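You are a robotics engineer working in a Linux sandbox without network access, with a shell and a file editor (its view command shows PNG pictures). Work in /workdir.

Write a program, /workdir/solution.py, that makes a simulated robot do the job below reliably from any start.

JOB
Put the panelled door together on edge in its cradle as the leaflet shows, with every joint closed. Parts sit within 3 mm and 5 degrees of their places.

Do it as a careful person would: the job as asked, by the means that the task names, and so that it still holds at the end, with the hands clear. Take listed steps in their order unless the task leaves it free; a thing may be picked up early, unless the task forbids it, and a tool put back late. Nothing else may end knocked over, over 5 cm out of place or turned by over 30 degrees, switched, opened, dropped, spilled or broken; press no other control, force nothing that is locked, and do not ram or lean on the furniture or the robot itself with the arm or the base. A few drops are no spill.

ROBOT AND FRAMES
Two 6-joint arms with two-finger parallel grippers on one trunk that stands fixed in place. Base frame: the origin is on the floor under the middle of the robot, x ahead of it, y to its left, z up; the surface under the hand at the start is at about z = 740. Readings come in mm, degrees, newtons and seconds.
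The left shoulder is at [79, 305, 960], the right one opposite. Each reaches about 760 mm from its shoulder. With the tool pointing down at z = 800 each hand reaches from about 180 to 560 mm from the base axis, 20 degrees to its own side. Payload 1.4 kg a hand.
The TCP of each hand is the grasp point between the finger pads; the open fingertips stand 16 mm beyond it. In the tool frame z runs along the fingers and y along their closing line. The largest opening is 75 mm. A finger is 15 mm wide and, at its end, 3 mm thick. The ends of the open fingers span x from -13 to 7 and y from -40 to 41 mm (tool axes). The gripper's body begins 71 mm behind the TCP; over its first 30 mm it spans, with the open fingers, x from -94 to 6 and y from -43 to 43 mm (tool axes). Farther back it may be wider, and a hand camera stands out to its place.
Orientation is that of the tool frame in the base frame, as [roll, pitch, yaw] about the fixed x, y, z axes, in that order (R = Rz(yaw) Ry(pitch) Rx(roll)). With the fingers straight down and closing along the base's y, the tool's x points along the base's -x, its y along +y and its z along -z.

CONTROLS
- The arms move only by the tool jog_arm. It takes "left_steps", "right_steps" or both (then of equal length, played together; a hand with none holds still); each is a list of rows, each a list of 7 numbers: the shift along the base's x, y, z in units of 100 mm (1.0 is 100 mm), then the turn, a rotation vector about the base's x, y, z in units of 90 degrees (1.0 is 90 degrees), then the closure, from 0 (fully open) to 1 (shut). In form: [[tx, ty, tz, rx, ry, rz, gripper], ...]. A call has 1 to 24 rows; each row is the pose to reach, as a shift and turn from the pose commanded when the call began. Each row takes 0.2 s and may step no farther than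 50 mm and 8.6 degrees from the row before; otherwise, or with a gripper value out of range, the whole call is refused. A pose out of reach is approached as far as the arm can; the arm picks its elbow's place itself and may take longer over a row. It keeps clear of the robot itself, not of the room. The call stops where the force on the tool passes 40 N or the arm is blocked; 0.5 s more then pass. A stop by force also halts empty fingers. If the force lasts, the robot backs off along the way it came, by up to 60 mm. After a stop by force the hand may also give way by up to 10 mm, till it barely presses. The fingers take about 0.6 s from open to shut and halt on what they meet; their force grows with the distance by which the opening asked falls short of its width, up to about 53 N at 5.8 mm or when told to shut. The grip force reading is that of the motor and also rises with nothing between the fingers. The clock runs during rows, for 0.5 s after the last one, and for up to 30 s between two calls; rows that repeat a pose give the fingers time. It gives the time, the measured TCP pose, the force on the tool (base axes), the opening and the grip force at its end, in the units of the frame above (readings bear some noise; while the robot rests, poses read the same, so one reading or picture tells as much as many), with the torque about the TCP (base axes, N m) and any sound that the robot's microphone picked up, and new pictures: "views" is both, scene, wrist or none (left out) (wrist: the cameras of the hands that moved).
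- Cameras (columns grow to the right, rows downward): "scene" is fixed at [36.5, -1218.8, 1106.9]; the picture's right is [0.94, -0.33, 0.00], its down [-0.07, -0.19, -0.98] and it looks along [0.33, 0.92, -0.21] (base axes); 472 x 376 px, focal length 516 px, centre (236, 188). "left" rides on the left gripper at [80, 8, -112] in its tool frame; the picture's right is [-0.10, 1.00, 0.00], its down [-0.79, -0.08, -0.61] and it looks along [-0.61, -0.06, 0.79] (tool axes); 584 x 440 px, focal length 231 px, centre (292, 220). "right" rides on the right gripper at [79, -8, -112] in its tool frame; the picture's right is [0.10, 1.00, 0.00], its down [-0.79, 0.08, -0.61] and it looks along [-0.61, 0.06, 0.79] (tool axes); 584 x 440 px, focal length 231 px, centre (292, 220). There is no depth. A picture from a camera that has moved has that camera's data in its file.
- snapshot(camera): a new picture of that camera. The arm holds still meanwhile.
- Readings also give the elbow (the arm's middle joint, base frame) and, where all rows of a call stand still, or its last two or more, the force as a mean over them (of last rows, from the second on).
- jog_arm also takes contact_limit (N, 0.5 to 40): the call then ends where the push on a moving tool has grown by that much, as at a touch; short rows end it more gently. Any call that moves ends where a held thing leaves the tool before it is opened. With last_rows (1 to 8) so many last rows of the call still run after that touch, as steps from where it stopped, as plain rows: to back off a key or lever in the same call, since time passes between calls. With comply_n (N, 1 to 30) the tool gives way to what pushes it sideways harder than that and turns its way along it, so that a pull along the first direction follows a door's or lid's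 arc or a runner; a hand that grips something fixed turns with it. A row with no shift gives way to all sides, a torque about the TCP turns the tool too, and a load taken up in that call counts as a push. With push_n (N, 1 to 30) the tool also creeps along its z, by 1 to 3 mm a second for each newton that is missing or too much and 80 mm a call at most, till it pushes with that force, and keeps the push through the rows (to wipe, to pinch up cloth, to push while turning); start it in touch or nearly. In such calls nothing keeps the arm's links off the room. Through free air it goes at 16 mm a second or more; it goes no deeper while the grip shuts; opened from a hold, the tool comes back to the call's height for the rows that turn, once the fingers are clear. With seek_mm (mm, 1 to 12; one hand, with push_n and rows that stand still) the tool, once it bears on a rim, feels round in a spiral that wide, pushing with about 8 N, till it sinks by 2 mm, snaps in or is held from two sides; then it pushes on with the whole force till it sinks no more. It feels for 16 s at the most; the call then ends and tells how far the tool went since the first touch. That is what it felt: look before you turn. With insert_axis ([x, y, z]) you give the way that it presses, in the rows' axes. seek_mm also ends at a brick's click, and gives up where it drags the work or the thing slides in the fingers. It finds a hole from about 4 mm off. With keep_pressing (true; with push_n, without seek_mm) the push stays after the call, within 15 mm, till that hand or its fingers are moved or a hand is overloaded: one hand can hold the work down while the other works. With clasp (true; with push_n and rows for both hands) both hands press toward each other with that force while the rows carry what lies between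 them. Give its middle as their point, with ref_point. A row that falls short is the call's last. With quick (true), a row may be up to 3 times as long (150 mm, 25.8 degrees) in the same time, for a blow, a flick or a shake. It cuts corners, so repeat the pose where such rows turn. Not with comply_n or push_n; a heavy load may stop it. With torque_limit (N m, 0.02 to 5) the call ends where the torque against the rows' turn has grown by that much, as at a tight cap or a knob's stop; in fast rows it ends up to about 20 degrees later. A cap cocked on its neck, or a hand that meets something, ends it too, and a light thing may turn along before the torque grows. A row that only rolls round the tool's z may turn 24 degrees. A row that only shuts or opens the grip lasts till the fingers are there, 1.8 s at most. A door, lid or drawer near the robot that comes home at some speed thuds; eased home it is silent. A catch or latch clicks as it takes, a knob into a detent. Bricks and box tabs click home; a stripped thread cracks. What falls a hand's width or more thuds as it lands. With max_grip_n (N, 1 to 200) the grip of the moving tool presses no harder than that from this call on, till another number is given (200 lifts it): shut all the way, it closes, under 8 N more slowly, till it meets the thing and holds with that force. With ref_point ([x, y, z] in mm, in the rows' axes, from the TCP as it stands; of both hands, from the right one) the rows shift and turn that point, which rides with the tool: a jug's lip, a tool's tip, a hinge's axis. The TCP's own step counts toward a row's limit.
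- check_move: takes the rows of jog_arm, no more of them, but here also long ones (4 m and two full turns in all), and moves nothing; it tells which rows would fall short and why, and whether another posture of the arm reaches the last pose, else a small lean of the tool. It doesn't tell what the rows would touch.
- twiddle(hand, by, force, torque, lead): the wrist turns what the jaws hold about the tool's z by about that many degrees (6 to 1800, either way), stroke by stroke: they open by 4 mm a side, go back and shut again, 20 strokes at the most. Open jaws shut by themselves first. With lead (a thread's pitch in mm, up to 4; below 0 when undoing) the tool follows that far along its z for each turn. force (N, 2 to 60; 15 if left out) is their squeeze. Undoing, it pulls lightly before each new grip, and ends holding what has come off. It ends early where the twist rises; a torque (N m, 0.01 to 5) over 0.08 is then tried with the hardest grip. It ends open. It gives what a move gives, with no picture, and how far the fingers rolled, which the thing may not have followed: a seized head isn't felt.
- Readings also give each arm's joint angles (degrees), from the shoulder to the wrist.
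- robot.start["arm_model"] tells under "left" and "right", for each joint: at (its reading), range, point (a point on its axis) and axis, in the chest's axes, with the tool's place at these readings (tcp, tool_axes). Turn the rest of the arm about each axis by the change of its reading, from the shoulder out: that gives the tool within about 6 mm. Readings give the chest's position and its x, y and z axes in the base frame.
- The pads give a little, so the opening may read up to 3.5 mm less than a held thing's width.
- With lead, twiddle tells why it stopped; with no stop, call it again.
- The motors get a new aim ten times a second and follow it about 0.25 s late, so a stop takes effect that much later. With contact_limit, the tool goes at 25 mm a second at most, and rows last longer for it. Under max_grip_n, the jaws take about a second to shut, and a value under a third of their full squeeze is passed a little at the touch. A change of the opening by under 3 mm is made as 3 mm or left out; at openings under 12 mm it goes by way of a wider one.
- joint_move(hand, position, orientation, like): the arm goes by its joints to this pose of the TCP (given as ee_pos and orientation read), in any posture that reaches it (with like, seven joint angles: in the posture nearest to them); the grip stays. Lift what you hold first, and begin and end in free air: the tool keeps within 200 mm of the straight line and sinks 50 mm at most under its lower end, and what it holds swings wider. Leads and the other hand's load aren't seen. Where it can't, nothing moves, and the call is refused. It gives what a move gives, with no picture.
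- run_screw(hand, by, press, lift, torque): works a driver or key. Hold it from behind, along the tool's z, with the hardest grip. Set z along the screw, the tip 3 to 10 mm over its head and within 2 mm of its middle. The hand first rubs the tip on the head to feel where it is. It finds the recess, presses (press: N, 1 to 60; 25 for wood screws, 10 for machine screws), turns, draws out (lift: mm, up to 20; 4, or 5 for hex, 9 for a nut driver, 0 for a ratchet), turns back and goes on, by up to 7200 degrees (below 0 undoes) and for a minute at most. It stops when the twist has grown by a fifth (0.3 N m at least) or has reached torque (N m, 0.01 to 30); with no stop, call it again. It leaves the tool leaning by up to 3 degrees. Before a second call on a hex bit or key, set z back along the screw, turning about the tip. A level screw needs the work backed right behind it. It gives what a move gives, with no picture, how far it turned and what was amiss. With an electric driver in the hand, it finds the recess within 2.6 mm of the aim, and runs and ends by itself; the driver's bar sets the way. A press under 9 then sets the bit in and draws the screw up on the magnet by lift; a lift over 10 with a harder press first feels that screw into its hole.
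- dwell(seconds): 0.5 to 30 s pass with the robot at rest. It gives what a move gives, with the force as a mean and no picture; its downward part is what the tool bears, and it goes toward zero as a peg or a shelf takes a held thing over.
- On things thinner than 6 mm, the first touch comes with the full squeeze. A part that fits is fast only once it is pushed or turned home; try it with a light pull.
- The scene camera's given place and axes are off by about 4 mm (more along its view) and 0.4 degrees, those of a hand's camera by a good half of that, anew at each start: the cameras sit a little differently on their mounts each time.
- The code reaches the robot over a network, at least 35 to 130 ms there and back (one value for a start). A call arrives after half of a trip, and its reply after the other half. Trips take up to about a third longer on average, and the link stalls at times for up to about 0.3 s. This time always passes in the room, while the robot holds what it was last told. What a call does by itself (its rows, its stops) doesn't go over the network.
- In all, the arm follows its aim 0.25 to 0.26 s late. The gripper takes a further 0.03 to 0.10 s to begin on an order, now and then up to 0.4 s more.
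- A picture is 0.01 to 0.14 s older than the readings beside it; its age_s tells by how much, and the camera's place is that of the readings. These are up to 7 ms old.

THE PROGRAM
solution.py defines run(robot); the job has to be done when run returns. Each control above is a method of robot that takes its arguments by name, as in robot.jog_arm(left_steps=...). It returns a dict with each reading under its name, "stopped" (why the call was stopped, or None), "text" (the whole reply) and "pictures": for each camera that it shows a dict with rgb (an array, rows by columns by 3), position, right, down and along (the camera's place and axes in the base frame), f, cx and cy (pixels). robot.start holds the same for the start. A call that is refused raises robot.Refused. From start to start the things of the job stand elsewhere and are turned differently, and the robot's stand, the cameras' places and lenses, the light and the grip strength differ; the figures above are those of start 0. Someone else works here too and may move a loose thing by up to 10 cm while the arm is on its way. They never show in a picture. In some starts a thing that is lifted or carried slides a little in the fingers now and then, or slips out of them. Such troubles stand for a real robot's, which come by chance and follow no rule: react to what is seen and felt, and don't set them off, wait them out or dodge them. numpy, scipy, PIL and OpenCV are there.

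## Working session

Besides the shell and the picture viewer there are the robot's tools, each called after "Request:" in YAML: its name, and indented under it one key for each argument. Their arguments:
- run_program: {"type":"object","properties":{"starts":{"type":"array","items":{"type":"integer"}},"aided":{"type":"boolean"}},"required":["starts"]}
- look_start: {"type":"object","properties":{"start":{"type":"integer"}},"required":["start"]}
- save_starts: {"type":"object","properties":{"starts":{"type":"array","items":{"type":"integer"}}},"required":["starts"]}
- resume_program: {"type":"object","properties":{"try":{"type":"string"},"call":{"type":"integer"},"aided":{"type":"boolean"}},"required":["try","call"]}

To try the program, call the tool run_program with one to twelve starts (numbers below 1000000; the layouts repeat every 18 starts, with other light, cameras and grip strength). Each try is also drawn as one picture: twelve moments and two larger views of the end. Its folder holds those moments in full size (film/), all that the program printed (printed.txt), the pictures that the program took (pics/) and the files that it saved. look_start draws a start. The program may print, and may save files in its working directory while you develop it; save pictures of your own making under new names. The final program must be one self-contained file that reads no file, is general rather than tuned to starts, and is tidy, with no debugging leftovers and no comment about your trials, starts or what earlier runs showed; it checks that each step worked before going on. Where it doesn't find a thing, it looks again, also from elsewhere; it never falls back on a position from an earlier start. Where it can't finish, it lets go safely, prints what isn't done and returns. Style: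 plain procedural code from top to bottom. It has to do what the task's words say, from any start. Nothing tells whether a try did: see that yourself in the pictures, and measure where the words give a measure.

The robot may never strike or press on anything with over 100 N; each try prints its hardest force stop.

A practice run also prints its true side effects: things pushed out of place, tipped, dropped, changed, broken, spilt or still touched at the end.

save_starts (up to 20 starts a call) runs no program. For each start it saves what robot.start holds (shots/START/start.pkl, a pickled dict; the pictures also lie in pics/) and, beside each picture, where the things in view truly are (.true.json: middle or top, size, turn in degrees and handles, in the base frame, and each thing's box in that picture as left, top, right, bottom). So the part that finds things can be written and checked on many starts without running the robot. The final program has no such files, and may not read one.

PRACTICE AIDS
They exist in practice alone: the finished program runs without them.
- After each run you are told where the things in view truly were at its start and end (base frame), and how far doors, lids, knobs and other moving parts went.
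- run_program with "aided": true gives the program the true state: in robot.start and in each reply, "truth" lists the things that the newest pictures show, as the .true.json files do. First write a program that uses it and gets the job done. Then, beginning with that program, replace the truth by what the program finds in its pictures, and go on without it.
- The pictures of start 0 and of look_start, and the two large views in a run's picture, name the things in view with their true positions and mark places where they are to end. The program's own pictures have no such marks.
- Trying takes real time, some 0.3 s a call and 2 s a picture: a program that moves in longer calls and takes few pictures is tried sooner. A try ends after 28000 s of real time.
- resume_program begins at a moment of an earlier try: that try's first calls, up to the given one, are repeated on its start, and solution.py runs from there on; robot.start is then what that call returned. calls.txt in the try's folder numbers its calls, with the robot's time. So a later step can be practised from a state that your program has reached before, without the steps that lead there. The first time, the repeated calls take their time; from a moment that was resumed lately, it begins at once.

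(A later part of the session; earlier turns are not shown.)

```bash
cd /workdir; cat src/e_find.py
```

```text
# ---------------------------------------------------------------- finding things, and following them

CELL = 3.0
GRID = np.stack(np.meshgrid(np.arange(120, 840, CELL), np.arange(-600, 760, CELL), [TABLE]), -1)[:, :, 0]
POOR_FIT = {"cradle": 0.4, "bottom stile": 0.36, "top stile": 0.36, "rail": 0.28, "muntin": 0.28, "panel": 0.22,
            "holder": 0.3, "leaflet": 0.15}
SHAPES = {  # stuff, height, width, length, yaws, least score, least quality, the things that have this footprint
    "cradle": ("wood", 12, 80, 340, range(-24, 25, 4), 0.45, 0.56, ("cradle",)),
    "stile": ("wood", 35, 20, 280, range(0, 180, 3), 0.62, 0.58, STILES),
    "holder": ("wood", 24, 96, 130, range(-90, 90, 6), 0.6, 0.5, ("holder",)),
    "stick": ("wood", 19, 34, 172, range(0, 180, 5), 0.65, 0.33, STICKS),
    "leaflet": ("paper", 40, 40, 420, range(-28, 29, 4), 0.45, 0.4, ("leaflet",)),
}
SURVEY = ((245, 430, 12, 5), (310, 330, 0, 30), (340, 130, -10, 42), (260, 150, -10, 6))


def blank_view(S, hand):
    arm = S.arms[hand]
    return {**arm.lens, "hand": hand, "mask": gripper_mask(hand, arm.width, arm.lens["shape"])}


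def take_view(S, hand):
    """A new picture, with the arm's posture at that moment."""
    picture = S.robot.snapshot(camera=hand)["pictures"][hand]
    note_posture(S, hand, ik(hand, camera_pose(picture) @ inv(S.arms[hand].mount)))
    rgb = np.asarray(picture["rgb"], np.float32)
    return {**blank_view(S, hand), "rgb": rgb, "light": (rgb / 255) ** GAMMA}


def stuff_maps(S, view):
    """How much each pixel looks like wood and like paper, judged against the green table top."""
    rgb = cv2.GaussianBlur(view["rgb"], (0, 0), 0.6)
    redness = (rgb[..., 0] - rgb[..., 1]) / (rgb.sum(-1) + 30)
    X = apply(inv(camera_state(S, view)[0]), GRID[40:-40:3, 35:-40:3])
    values, seen = sample(view, np.dstack([redness, rgb]), X)
    values = values[seen] if seen.sum() > 30 else np.dstack([redness, rgb]).reshape(-1, 4)
    red, _, _, blue = np.median(values[values[:, 0] <= np.percentile(values[:, 0], 55)], 0)
    wood = np.clip((redness - red) / max(-red, 0.03) / 0.35 - 1.6, 0, 1)
    paper = np.clip(rgb[..., 2] / blue / 0.25 - 5, 0, 1) * np.clip((rgb[..., 2] / (rgb[..., 0] + 1) - 0.66) / 0.08, 0, 1)
    paper = cv2.morphologyEx(paper * wood, cv2.MORPH_CLOSE, np.ones((9, 9), np.uint8))
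    return {"wood": wood.astype(np.float32), "paper": paper.astype(np.float32)}


def footprints(S, view, stuff, height):
    """For each cell of the table, whether that stuff shows over it both low and high; a half where it is hidden."""
    if stuff not in view:
        view.update(stuff_maps(S, view))
    C = camera_state(S, view)[0]
    X = apply(inv(C), GRID + np.multiply.outer((1, height), EZ)[:, None, None])
    values, seen = sample(view, view[stuff], X)
    seen &= (GRID[..., 0] - STAND[1]) * (C[2, 3] - STAND[5]) > (STAND[1] - C[0, 3]) * (STAND[5] - TABLE)
    cells = np.where(seen & (np.abs(X[..., :2]).max(-1) < 1.5 * X[..., 2]), values, np.float32(0.5)).min(0)
    for name in [name for name, thing in S.things.items() if not thing.hand and name not in S.missing | {"leaflet"}]:
        model = MODELS[KINDS[name]]
        corners = np.stack(np.meshgrid(*zip(model["low"][0] - 3, model["high"][0] + 3)), -1).reshape(-1, 3)
        outline = (apply(where(S, name), corners) - GRID[0, 0])[:, :2] / CELL
        cv2.fillConvexPoly(cells, cv2.convexHull(np.round(outline).astype(np.int32)), 0)
    return cells


def rectangles(cells, width, length, yaws, shaded):
    """Poses on the table, best first, where a rectangle (width along x) is filled and its margins are free.

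    With shaded, one long side may be filled too, since the thing hides the table there."""
    w, h = round(width / CELL), round(length / CELL)
    middle, found = np.array(cells.shape[1::-1]) / 2, []
    for yaw in yaws:
        R = rot(yaw * EZ)[:2, :2]
        size = (np.abs(R.T) @ middle * 2).astype(int) + (w, h)
        sums = cv2.integral(cv2.warpAffine(cells, np.c_[R, middle - R @ size / 2], tuple(size.tolist()), borderValue=0.5,
                                           flags=cv2.INTER_LINEAR | cv2.WARP_INVERSE_MAP), sdepth=cv2.CV_32F)

        def mean(x0, x1, y0, y1):
            a, b, c, d = (sums[y + 5:y - h - 6, x + 5:x - w - 6] for y in (y0, y1) for x in (x0, x1))
            return (a + d - b - c) / ((x1 - x0) * (y1 - y0))

        sides, ends = (mean(-5, -1, 0, h), mean(w + 1, w + 5, 0, h)), (mean(0, w, -5, -1), mean(0, w, h + 1, h + 5))
        score = mean(0, w, 0, h) - (np.minimum(*sides) * 0.7 if shaded else sum(sides) * 0.45) - 0.35 * sum(ends)
        peaks = np.argwhere((score > 0.42) & (score == cv2.dilate(score, np.ones((9, 9), np.uint8))))[:20]
        found += [(score[i, j], yaw, GRID[0, 0, :2] + CELL * (middle + R @ ((j + 4.5 + w / 2, i + 4.5 + h / 2) - size / 2)))
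                  for i, j in peaks]
    kept = []
    for score, yaw, place in sorted(found, key=lambda f: -f[0]):
        if all(np.any(np.abs(apply(inv(T), (*place, TABLE))[:2]) > (width / 2 + 10, length / 2)) for _, T in kept):
            kept.append((score, pose(rot(yaw * EZ), (*place, TABLE))))
    return kept[:4]


def groove_shade(S, view, name, face):
    """How much darker the middle line of a part's narrow face is than its flanks; NaN if the view doesn't tell."""
    model, C = MODELS[KINDS[name]], camera_state(S, view)[0]
    half, T = model["high"][0], inv(C) @ where(S, name)
    along = np.cross(EX, face)
    X = apply(T, face * half + np.linspace(-0.9, 0.9, 30)[:, None] * along * half + np.array([0, -6.6, 6.6])[:, None, None] * EX)
    values, seen = sample(view, view["light"], X)
    uv = project(view, X)
    step = uv[0, -1] - uv[0, 0]
    apart = np.abs((uv[1] - uv[2]) @ (step[1], -step[0])) / np.linalg.norm(step)
    clear = cast(scene_from(S, view, C), X[0] / X[0, :, 2:])[0] > X[0, :, 2] - 1
    use = seen.all(0) & clear & (apart > 3.2)
    if use.sum() < 8:
        return np.nan
    shade = np.log(values[:, use].sum(-1) + 0.01)
    return np.median(np.minimum(shade[1], shade[2]) - shade[0])


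def guess(S, view, places):
    """Fits things that a view shows near these poses. Gives the quality of the fit, and the state with them in it."""
    trial = fork(S)
    trial.things = {name: thing for name, thing in S.things.items() if name not in S.missing}
    (first, T), *others = places.items()
    C, rows = camera_state(S, view)
    centre, ray = pose(None, T[:3, 3]), T[:3, 3] - C[:3, 3]
    rows = adjoint(inv(centre)) @ rows
    rows[:3] -= np.outer(ray / ray[2], rows[2])
    rows[3:5] = 0
    define(trial, first, T, (5, 5, 0.15, 0.1, 0.1, 3), adjoint(centre) @ rows)
    for name, T in others:
        define(trial, name, T, (0.7, 0.7, 0.2, 0.4, 0.4, 0.4), thing_state(trial, first)[1])
    trial.x, trial.P, seen = fit(trial, view, list(places), 20)
    count = sum(n for n, _ in seen.values())
    return sum(n * quality for n, quality in seen.values()) / (count + 6), trial


def layouts(S, shape, name, T):
    """Poses of the things that make a footprint at T, turned as little as may be from how they were."""
    rest = {"stile": pose(None, 18 * EZ), "leaflet": pose(rot(30 * EY), -20 * EX),
            "stick": pose(rot(90 * EX) @ rot(90 * EZ), 10 * EZ)}.get(shape, pose())
    if name in S.things and (T @ rest)[:3, 1] @ where(S, name)[:3, 1] < 0:
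        T = T @ pose(rot(180 * EZ))
    standing = {panel: T @ slot for panel, slot in SLOTS.items() if panel in S.in_holder}
    return {name: T @ rest, **(standing if shape == "holder" else {})}


def discover(S, view):
    """Searches a picture for the things that are missing. Doubtful finds are kept as hints."""
    for shape, (stuff, height, width, length, yaws, least_score, least_quality, names) in SHAPES.items():
        if not S.missing & set(names):
            continue
        for score, T in rectangles(footprints(S, view, stuff, height), width, length, yaws, shape in ("holder", "leaflet")):
            wanted = {KINDS[name]: name for name in names[::-1] if name in S.missing}
            found = [(*guess(S, view, layouts(S, shape, name, T)), name) for name in wanted.values()]
            for quality, trial, name in sorted(found, key=lambda f: -f[0]):
                upright = name not in STILES or (groove_shade(trial, view, name, EZ) - 0.25) * (1 if name == STILES[0] else -1) > 0
                if upright and score > least_score - S.lenience and quality > least_quality - S.lenience / 2:
                    S.things, S.x, S.P = {**S.things, **trial.things}, trial.x, trial.P
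                    S.missing, S.unsure = S.missing - set(trial.things), S.unsure | ({name} & set(STICKS))
                    S.left_end = max(S.left_end, corners(S, name)[:, 1].max() + 80 * (name != "leaflet"))
                    break
                if quality > least_quality - 0.1:
                    S.hints.append((score + quality - least_quality, set(names), corners(trial, name)))


def refit(S, view, name, moves, sigma):
    """Tries a thing at other places, moved in its own axes, and keeps one that fits the picture clearly better."""
    least = max(view["seen"].get(name, (0, 0))[1], POOR_FIT[KINDS[name]] + 0.06) + 0.06
    found = []
    for M in moves:
        trial = fork(S)
        trial.things[name] = SimpleNamespace(T=S.things[name].T @ M, hand=S.things[name].hand)
        loosen(trial, name, sigma, where(trial, name))
        trial.x, trial.P, seen = fit(trial, view, [name], 20)
        count, quality = seen.get(name, (0, 0))
        found.append((count * (quality - least), (count, quality), trial))
    gain, seen, trial = max(found, key=lambda f: f[0])
    if gain > 2:
        S.things, S.x, S.P, view["seen"][name] = trial.things, trial.x, trial.P, seen
        view["lost"].pop(name, None)


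def check_grip(S, view, name):
    """Finds a held part anew if it has slid in the fingers. A panel doesn't show that edge on, or deep in its grooves."""
    G, eye = grip_of(S, name), (inv(where(S, name)) @ camera_state(S, view)[0])[:3, 3]
    if name in PANELS and (abs(eye[0]) < 0.4 * np.linalg.norm(eye) or np.all(np.abs(offset(S, name, foot_of(name))) < (6, 8, 100))):
        return
    closing, along = np.abs(G[:3, 1]).round(), EY if name in STILES else EZ
    shifts = [s * along for s in (-24, -12, 0, 12, 24)] + [s * np.cross(closing, along) for s in (-10, 10)]
    turns = [turned(pose(), angle * closing, G[:3, 3]) for angle in (-25, -16, -8, 8, 16, 25)]
    refit(S, view, name, [*pose(None, np.array(shifts)), *turns], np.r_[4 - 3.8 * closing, 0.3 + 3 * closing])


def stand_panels(S):
    """Takes the panels to stand in their slots, where they may lean a little."""
    for panel in sorted(S.in_holder - S.missing):
        T, rows = thing_state(S, "holder")
        define(S, panel, T @ SLOTS[panel], (0.3, 0.5, 0.2, 0.1, 0.9, 0.2), rows, frame=T @ shifted(SLOTS[panel], -70 * EZ))


def follow(S, view):
    """Fits the known things to a view, but for those that aren't where they should be. Tells how well that went."""
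    view["seen"], view["lost"] = {}, {}
    for _ in range(3):
        names = [name for name in S.things if name not in {*S.missing, *view["lost"], "leaflet"}]
        x, P, seen = fit(S, view, names) if names else (S.x, S.P, {})
        lost = {name: count for name, (count, quality) in seen.items() if count > 14 and quality < POOR_FIT[KINDS[name]]}
        view["lost"].update(lost)
        if not lost:
            S.x, S.P, view["seen"] = x, P, seen
            break
    return sum(count * (quality - 0.2) for count, quality in view["seen"].values())


def look(S, hand):
    """Takes a picture, fits the known things to it and searches it for the missing ones.

    The view tells how well each thing was seen, and which were not where they should be."""
    view = take_view(S, hand)
    for name, thing in S.things.items():
        if thing.hand:
            loosen(S, name, (0.4, 0.05, 0.4, 0.15, 0.5, 0.15), hand_pose(S, thing.hand))
        elif name != "cradle" and name not in S.done:
            loosen(S, name, (0.15, 0.15, 0.03, 0.02, 0.02, 0.05))
    stand_panels(S)
    trial, anew = fork(S), dict(view)
    merit = follow(S, view)
    if "cradle" in view["lost"] or len(view["lost"]) > 1:
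        trial.P[ARM_AT[hand], ARM_AT[hand]] += (0.3 * ARM_SIGMA) ** 2
        if follow(trial, anew) > 1.2 * merit + 15 and len(anew["lost"]) < len(view["lost"]):
            S.x, S.P, view = trial.x, trial.P, anew
    for name in {arm.holds for arm in S.arms.values()} - {None}:
        if name in view["lost"] or view["seen"].get(name, (0, 1))[1] < POOR_FIT[KINDS[name]] + 0.25:
            check_grip(S, view, name)
    for name in STILES + STICKS + ("holder",):
        if view["lost"].get(name, 0) > 30 and name not in S.done and not S.things[name].hand:
            S.missing = S.missing | {name} | (S.in_holder if name == "holder" else set())
    discover(S, view)
    stand_panels(S)
    return view


def park(S, hand):
    """Takes a hand aside, if there is a way. After a stop its commanded pose is only roughly known, and is set anew there."""
    arm, q = S.arms[hand], solve(S, hand, tool((235, SIDE[hand] * 490, 1020), SIDE[hand] * 48, 15))
    with suppress(NoWay):
        if np.abs(q - arm.q).max() > 5:
            travel(S, hand, q)
        if arm.adrift:
            T = fk(hand, arm.aim)
            angles = Rot.from_matrix(T[:3, :3]).as_euler("xyz", degrees=True)
            take_readings(S, S.robot.joint_move(hand=hand, position=T[:3, 3].tolist(), orientation=angles.tolist()))
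            arm.adrift = False


def park_both(S):
    for hand in ("left", "right", "left"):
        park(S, hand)


def viewpoints(S, hand, points, near, far, faces=None, avoid=()):
    """Postures from which the hand's camera sees these points, best first, with their costs."""
    arm, rng, n = S.arms[hand], np.random.default_rng(S.looks), 12000
    S.looks += 1
    R = Rot.from_euler("ZYZ", rng.uniform((-130, 75, -100), (130, 180, 100), (n, 3)), degrees=True).as_matrix()
    ray = np.c_[rng.uniform((-0.7, -0.75), (0.7, -0.2), (n, 2)), np.ones(n)]
    distance, centre = rng.uniform(near, far, n), points.mean(0)
    T = pose(R, centre - (R @ apply(arm.mount, ray * (distance / np.linalg.norm(ray, axis=1))[:, None])[..., None])[..., 0])
    Q = solve(S, hand, T)
    good = (leeway(Q) > 7) & (T[:, 2, 3] > TABLE + 50)
    if not good.any():
        return []
    Q, C, distance = Q[good], T[good] @ arm.mount, distance[good]
    view = blank_view(S, hand)
    X = apply(inv(C), points)
    seen = sample(view, np.zeros(view["mask"].shape, np.float32), X)[1] & (np.abs(X[..., :2]).max(-1) < X[..., 2])
    toward = (C[:, :3, 3] - centre) / distance[:, None]
    cost = distance / 70 + np.linalg.norm((Q - arm.q) * JOINT_WEIGHT, axis=1) / 70
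    if faces is not None:
        cost += 8 * (1 - (toward @ faces.T).max(1))
    boxes, balls, found = obstacles(S, hand, extra=avoid), carried_balls(S, hand), []
    order = np.argsort(cost + 8 * (1 - seen.mean(1)))
    order = order[clearance(S, hand, Q[order], balls[balls[:, 3] > 20], boxes) > 24][:300]
    rooms = ((k, clearance(S, hand, Q[k], balls, boxes)[0]) for k in order)
    for k, room in islice(((k, room) for k, room in rooms if room > 24), 50):
        clear = cast(scene_from(S, view, C[k]), X[k] / X[k, :, 2:])[0] > X[k, :, 2] - 4
        found.append((cost[k] + 8 * (1 - np.mean(seen[k] & clear)) + max(45 - room, 0) / 25, hand, Q[k]))
    return sorted(found, key=lambda f: f[0])


def go_look(S, hands, points, near, far, faces=None, avoid=()):
    """Looks at the points with the hand that sees them best."""
    options = sorted((option for hand in hands for option in viewpoints(S, hand, points, near, far, faces, avoid)),
                     key=lambda option: option[0])
    for _, hand, q in options[:4]:
        try:
            travel(S, hand, q)
        except NoWay:
            continue
        return look(S, hand)
    raise NoWay("there is no place to look from")


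def corners(S, name):
    model = MODELS[KINDS[name]]
    return apply(where(S, name), np.stack(np.meshgrid(*zip(model["low"][0], model["high"][0])), -1).reshape(-1, 3))


def follow_hints(S):
    """Takes a closer look at what may have been missing things."""
    visited = []
    for _, names, points in sorted(S.hints, key=lambda hint: -hint[0]):
        taken = visited + [where(S, name)[:3, 3] for name in S.things if name not in S.missing]
        if S.missing & names and len(visited) < 6 and all(np.linalg.norm(points.mean(0) - p) > 50 for p in taken):
            visited.append(points.mean(0))
            with suppress(NoWay):
                go_look(S, HANDS, points, 240, 400, EZ[None])
    S.hints = []


def survey(S):
    """Looks over the table with both hands till all things are found, each time from elsewhere and less strictly."""
    for S.lenience, shift in ((0, 0), (0.05, 70), (0.1, -30)):
        park_both(S)
        shift += 7 * len(S.failures) % 25
        for hand in HANDS:
            for x, y, yaw, tilt in SURVEY:
                T = tool((x + shift / 2, SIDE[hand] * (y + shift), 1015), SIDE[hand] * (yaw + shift / 4), tilt + abs(shift) / 8)
                with suppress(NoWay):
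                    travel(S, hand, solve(S, hand, T))
                    look(S, hand)
            park(S, hand)
        follow_hints(S)
        if not S.missing:
            break
    S.missing, S.lenience = S.missing - {"leaflet"}, 0
    if S.missing:
        raise Trouble("I can't find the " + " and the ".join(sorted(S.missing)))


def find_missing(S):
    """Looks for the things that are missing, first around their last places."""
    for near in (200, 280, 340):
        for name in sorted(S.missing & set(S.things) - set(PANELS)):
            if name in S.missing:
                around = np.array([(x, y, 0) for x in (-70, 70) for y in (-70, 70)])
                points = (corners(S, name)[:, None] + around).reshape(-1, 3)
                with suppress(NoWay):
                    go_look(S, HANDS, np.maximum(points, (0, -np.inf, TABLE)), near, near + 120, EZ[None])
        follow_hints(S)
    if S.missing:
        survey(S)


def inspect(S, name):
    """Looks at a lying stick from the side to find its groove. Tells how much more it looks like a muntin than a rail."""
    for attempt in range(5):
        find_missing(S)
        side = where(S, name)[:3, 1]
        view = go_look(S, HANDS, corners(S, name), 150, 260, 0.7 * np.array([EZ + side, EZ - side]))
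        if name in view["lost"]:
            continue
        T, rows = thing_state(S, name)
        if (camera_state(S, view)[0][:3, 3] - T[:3, 3]) @ T[:3, 1] > 0:
            T = T @ FLIPS[1]
        bare = SimpleNamespace(**{**vars(S), "missing": set(STICKS)})
        (as_muntin, _), (as_rail, trial), (as_rails_back, _) = (
            guess(bare, view, {kind: T @ FLIPS[k]}) for kind, k in (("muntin", 0), (RAILS[0], 0), (RAILS[0], 1)))
        shade = groove_shade(trial, view, RAILS[0], -EY)
        if max(as_muntin, as_rail, as_rails_back) > 0.42 - attempt / 25 and np.isfinite(shade):
            define(S, name, T @ FLIPS[int(shade < 0.2)], (1, 1, 0, 0, 0, 0.3), rows)
            return as_muntin - max(as_rail, as_rails_back) + min(shade, 0.2)
    raise Trouble(f"I can't make out the {name}")


def swap(S, a, b):
    """Exchanges the names of two things."""
    order = np.arange(STATES)
    order[THING_AT[a]], order[THING_AT[b]] = THING_AT[b], THING_AT[a]
    S.x, S.P, S.things[a], S.things[b] = S.x[order], S.P[np.ix_(order, order)], S.things[b], S.things[a]
    S.missing = {{a: b, b: a}.get(name, name) for name in S.missing}


def sort_sticks(S):
    """Finds what is missing. Of the sticks that are newly found, tells the muntin from the rails and how these lie."""
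    find_missing(S)
    for _ in range(4):
        names, likeness = sorted(S.unsure), {}
        for name in names * (names != ["muntin"]):
            likeness[name] = inspect(S, name)
        if "muntin" in likeness:
            swap(S, max(likeness, key=likeness.get), "muntin")
        S.unsure = S.unsure - set(names)
        find_missing(S)
```

```bash
cd /workdir; cat src/f_grasp.py
```

```text
# ---------------------------------------------------------------- choosing grasps

FLIPS = [pose(rot(180 * axis)) for axis in (0 * EZ, EZ, EY, EX)]
SAME_LOOK = {"bottom stile": FLIPS[:2], "top stile": FLIPS[:2], "rail": FLIPS[::2], "muntin": FLIPS, "panel": FLIPS}
DEPTH = {"bottom stile": 22, "top stile": 18, "rail": 18, "muntin": 18, "panel": 144}
LEAN = {"bottom stile": 16}
HANDOVER_COST = 3.0
SEATS = {"bottom stile": pose(None, (0, 0, 30)), "first rail": pose(None, (0, 122, 117)),
         "second rail": FLIPS[1] @ pose(None, (0, 122, 117)), "muntin": pose(None, (0, 0, 117)),
         "first panel": pose(None, (0, 60, 117)), "second panel": pose(None, (0, -60, 117)),
         "top stile": pose(None, (0, 0, 204))}


def seat(S, name):
    return where(S, "cradle") @ SEATS[name]


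def foot_of(name):
    """The middle of a part's lower end."""
    return MODELS[KINDS[name]]["low"].min(0) * EZ


def backed(T, distance):
    return T @ pose(None, (0, 0, -distance))


def withdrawn(kind, T):
    """Where a hand goes that has let go of a part in the door."""
    return backed(T, 28) if kind in ("rail", "muntin") else shifted(backed(T, 15), 30 * EZ)


@cache
def grasp_list(kind):
    """Tool poses in a part's frame, and how little each is liked."""
    if kind == "panel":
        found = [(tool((0, y, z), yaw, tilt), abs(y) / 40 + abs(52 - z) / 30 + abs(tilt - 20) / 80)
                 for yaw in (90, -90) for tilt in range(-90, 101, 5) for y in range(-40, 41, 10) for z in (66, 52, 36, 15)]
    elif kind in ("rail", "muntin"):
        found = [(pose(rot(yaw * EZ)) @ tool((7 - np.dot((11, 16), rot(tilt * EZ)[:2, 0]), 0, z), 0, tilt),
                  abs(z + 15) / 30 + abs(tilt - 68) / 20)
                 for yaw in (0, 180) for tilt in range(45, 101, 5) for z in range(-45, 58, 14)]
    else:
        found = [(tool((0, y, z), yaw, tilt), abs(y) / 25 + abs(tilt) / 25 + z / 20)
                 for yaw in (90, -90) for tilt in range(-30, 81, 5) for y in range(-108, 109, 18) for z in (3, 10)]
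    G, dislike = np.array([G for G, _ in found]), np.array([cost for _, cost in found])
    fits = gap(hand_balls(GRIP_WIDTH[kind] + 12), G, as_boxes([(MODELS[kind], pose())])) > 3
    return G[fits], dislike[fits]


def awkward(S, hand, T):
    """A cost for each run of tool poses that grows near the joints' limits and the stand; infinite beyond the limits."""
    Q = solve(S, hand, T)
    room, apart = leeway(Q).min(-1), gap(hand_balls(0)[:15], fk(hand, Q), as_boxes([(blocks([STAND]), pose())])).min(-1)
    return np.where(room > 2, np.maximum(18 - room, 0) ** 2 / 50 + np.maximum(20 - apart, 0) / 2, np.inf)


def clumsy(S, hand, T):
    """A cost for each tool pose that grows as the arm nears a singular posture, where it follows badly."""
    J = jacobian(hand, solve(S, hand, T), T[:, :3, 3]) * np.repeat((0.0573, 0.1), 3)[:, None]
    return (np.maximum(0.032 - np.linalg.svd(J, compute_uv=False)[:, -1], 0) / 0.01) ** 2


def crowded(T, boxes):
    """An infinite cost for each tool pose where the gripper's bulk has no room."""
    balls = hand_balls(0)
    return np.where(gap(balls[balls[:, 3] > 5], T, boxes) > 2, 0, np.inf) if len(T) else 0


def shunned(S, name, hand, T):
    """A cost for each tool pose that is like one where this hand has failed with this part."""
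    return sum(3 * np.exp(-np.linalg.norm(turn_of(T @ inv(failed)), axis=-1) / 18 - np.linalg.norm((T - failed)[..., :3, 3], axis=-1) / 80)
               for part, failer, failed in S.failures if (part, failer) == (name, hand))


def pick_poses(T):
    return np.stack([T, backed(T, 22), backed(T, 45), shifted(T, 30 * EZ)], -3)


def all_grasps(kind):
    """The grasps under each flip of the part, and how little each is liked."""
    G, dislike = grasp_list(kind)
    return np.concatenate([flip @ G for flip in SAME_LOOK[kind]]), np.tile(dislike, len(SAME_LOOK[kind]))


def takings(S, name, hand, poses, opening):
    """The cost of each tool pose for picking a part up, and a test of whether the hand has room for it."""
    poses, boxes = pick_poses(poses), obstacles(S)

    @cache
    def has_room(k):
        return np.all(clearance(S, hand, solve(S, hand, poses[k, :3]), hand_balls(opening), boxes) > (0.5, 3, 6))

    cost = awkward(S, hand, poses) + shunned(S, name, hand, poses[:, 0])
    cost[np.isfinite(cost)] += crowded(poses[np.isfinite(cost), 0], boxes)
    return cost, has_room


def puttings(S, name, hand, G):
    """The cost of each grasp at the part's seat, and how far over the seat each has to let go (None: no room at all)."""
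    kind, goal = KINDS[name], seat(S, name)
    boxes, balls = obstacles(S, skip=name), hand_balls(GRIP_WIDTH[kind] + 10)
    ups = np.linspace(0, DEPTH[kind], 13 if kind == "panel" else 3)
    highest = ups[5] if kind == "panel" else 0

    @cache
    def height(k):
        T = shifted(goal @ G[k], ups[:, None] * EZ)
        Q = solve(S, hand, np.array([*T, *withdrawn(kind, T)]))
        going, leaving = ((leeway(Q) > 2) & (clearance(S, hand, Q, balls, boxes) > 5)).reshape(2, -1)
        return next((up for n, up in enumerate(ups) if up <= highest and going[n:].all() and leaving[n]), None)

    entry = turned(shifted(goal, (DEPTH[kind] + 10) * EZ), -LEAN.get(kind, 0) * EY, apply(goal, foot_of(name)) + DEPTH[kind] * EZ)
    poses = np.stack([shifted(goal, highest * EZ) @ G, shifted(goal, (DEPTH[kind] + 6) * EZ) @ G, shifted(entry, 18 * EZ) @ G], 1)
    cost = awkward(S, hand, poses) + shunned(S, name, hand, goal @ G)
    some = np.isfinite(cost)
    cost[some] += clumsy(S, hand, poses[some, 1]) + crowded(poses[some, 0], boxes)
    return cost, height


def cheapest(cost, test, count):
    """Indices of the lowest costs that pass the test."""
    order = (np.unravel_index(k, cost.shape) for k in np.argsort(cost, None)[:min(500, np.isfinite(cost).sum())])
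    return list(islice((index for index in order if test(*index)), count))


def stage(cost, hand, grasp, flip=pose(), height=0.0, place=None, then=None):
    """A hand's hold on a part. Either the part is passed on at a place, or it is flipped and let go at a height."""
    return SimpleNamespace(cost=cost, hand=hand, grasp=grasp, flip=flip, height=height, place=place, then=then)


@cache
def meeting_places():
    points = np.random.default_rng(0).uniform((230, -120, 950), (470, 120, 1270), (5000, 3))
    return pose(Rot.random(len(points), random_state=0).as_matrix(), points)


def passes(S, name, gives, gets, count):
    """The best ways to pass a part on, from one of the first holds to one of the second."""
    if not gives or not gets:
        return []
    giver, getter, places, opening = gives[0].hand, gets[0].hand, meeting_places(), GRIP_WIDTH[KINDS[name]] + 18
    gives = gives[::len(gives) // 60 + 1]

    def strained(hold):
        room = np.minimum(*(leeway(ik(hold.hand, places @ backed(hold.grasp, distance))) for distance in (0, 60)))
        cost = hold.cost + shunned(S, name, hold.hand, places @ hold.grasp)
        return cost + np.where(room > 9, np.maximum(32 - room, 0) ** 2 / 250, np.inf)

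    giving = np.array([strained(give) + (places[:, 2, 3] - 950) / 300 for give in gives])
    getting = np.array([strained(get) for get in gets])
    balls, boxes = hand_balls(opening), obstacles(S, skip=name)
    apart = np.array([gap(balls, np.array([get.grasp for get in gets]), as_boxes([(gripper_body(opening), give.grasp)]))
                      for give in gives])
    place = np.array([(costs + getting).argmin(1) for costs in giving])
    cost = np.take_along_axis(giving, place, 1) + getting[np.arange(len(gets)), place]
    cost += HANDOVER_COST + np.where(apart > 6, np.maximum(22 - apart, 0) / 8, np.inf)

    def has_space(i, j):
        Q, R = (solve(S, hold.hand, np.array([backed(places[place[i, j]] @ hold.grasp, d) for d in (0, 30, 60)]))
                for hold in (gives[i], gets[j]))
        return (min(leeway(Q).min(), leeway(R).min()) > 5
                and clearance(S, giver, Q, np.vstack([balls, part_balls(name, inv(gives[i].grasp))]), boxes).min() > 30
                and clearance(S, getter, R, balls, boxes).min() > 30
                and clearance(S, getter, R, balls, as_boxes(arm_bodies(S, giver, Q[0])[1:])).min() > 30
                and clearance(S, giver, Q, balls, as_boxes(arm_bodies(S, getter, R[0])[1:])).min() > 30)

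    cost[cost > cost.min(1, keepdims=True) + (np.inf if count == 1 else 1e-6)] = np.inf
    return [stage(cost[i, j], giver, gives[i].grasp, place=places[place[i, j]], then=gets[j])
            for i, j in cheapest(cost, has_space, count)]


def plan_part(S, name):
    """The first hold of the best way to bring a part to its seat, in one hand or passed on once or twice."""
    kind, holder = KINDS[name], S.things[name].hand
    flips = SAME_LOOK[kind]
    G, dislike = grasp_list(kind)
    first, first_dislike = (grip_of(S, name)[None], np.zeros(1)) if holder else all_grasps(kind)
    plans, takes, puts = [], {}, {}
    for hand in HANDS:
        put_cost, height = puttings(S, name, hand, G)
        puts[hand] = sorted((stage(put_cost[k] + dislike[k] + height(k) / 25, hand, flip @ G[k], flip, height(k))
                             for k, in cheapest(put_cost + dislike, lambda k: height(k) is not None, 60) for flip in flips),
                            key=lambda put: put.cost)[:100]
        if holder:
            takes[hand] = [stage(0.0, hand, first[0])] * (hand == holder)
            put_cost, height = puttings(S, name, hand, inv(np.array(flips)) @ first[0])
            plans += [stage(put_cost[k] + height(k) / 25, hand, first[0], flips[k], height(k))
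                      for k, in cheapest(put_cost, lambda k: hand == holder and height(k) is not None, 4)]
            continue
        take_cost, has_room = takings(S, name, hand, where(S, name) @ first, GRIP_WIDTH[kind] + 18)
        takes[hand] = [stage(take_cost[k] + first_dislike[k] / 4, hand, first[k]) for k, in cheapest(take_cost, has_room, 120)]
        cost = (take_cost + first_dislike).reshape(len(flips), -1) + put_cost
        plans += [stage(cost[f, k] + height(k) / 25, hand, flips[f] @ G[k], flips[f], height(k))
                  for f, k in cheapest(cost, lambda f, k: height(k) is not None and has_room(f * len(G) + k), 12)]
    if min((plan.cost for plan in plans), default=np.inf) > HANDOVER_COST + 1:
        plans += [plan for hand in HANDS for plan in passes(S, name, takes[hand], puts[OTHER[hand]], 1)]
    if not plans:
        for hand in HANDS:
            middle = [stage(cost / 4, OTHER[hand], grasp) for grasp, cost in zip(*all_grasps(kind))]
            middle = [middle[k] for k in np.random.default_rng(0).permutation(len(middle))[:240]]
            onward = [plan for k in range(0, 240, 48) for plan in passes(S, name, middle[k:k + 48], puts[hand] if takes[hand] else [], 12)]
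            plans += passes(S, name, takes[hand], onward, 1)
    return min(plans, key=lambda plan: plan.cost, default=None)
```

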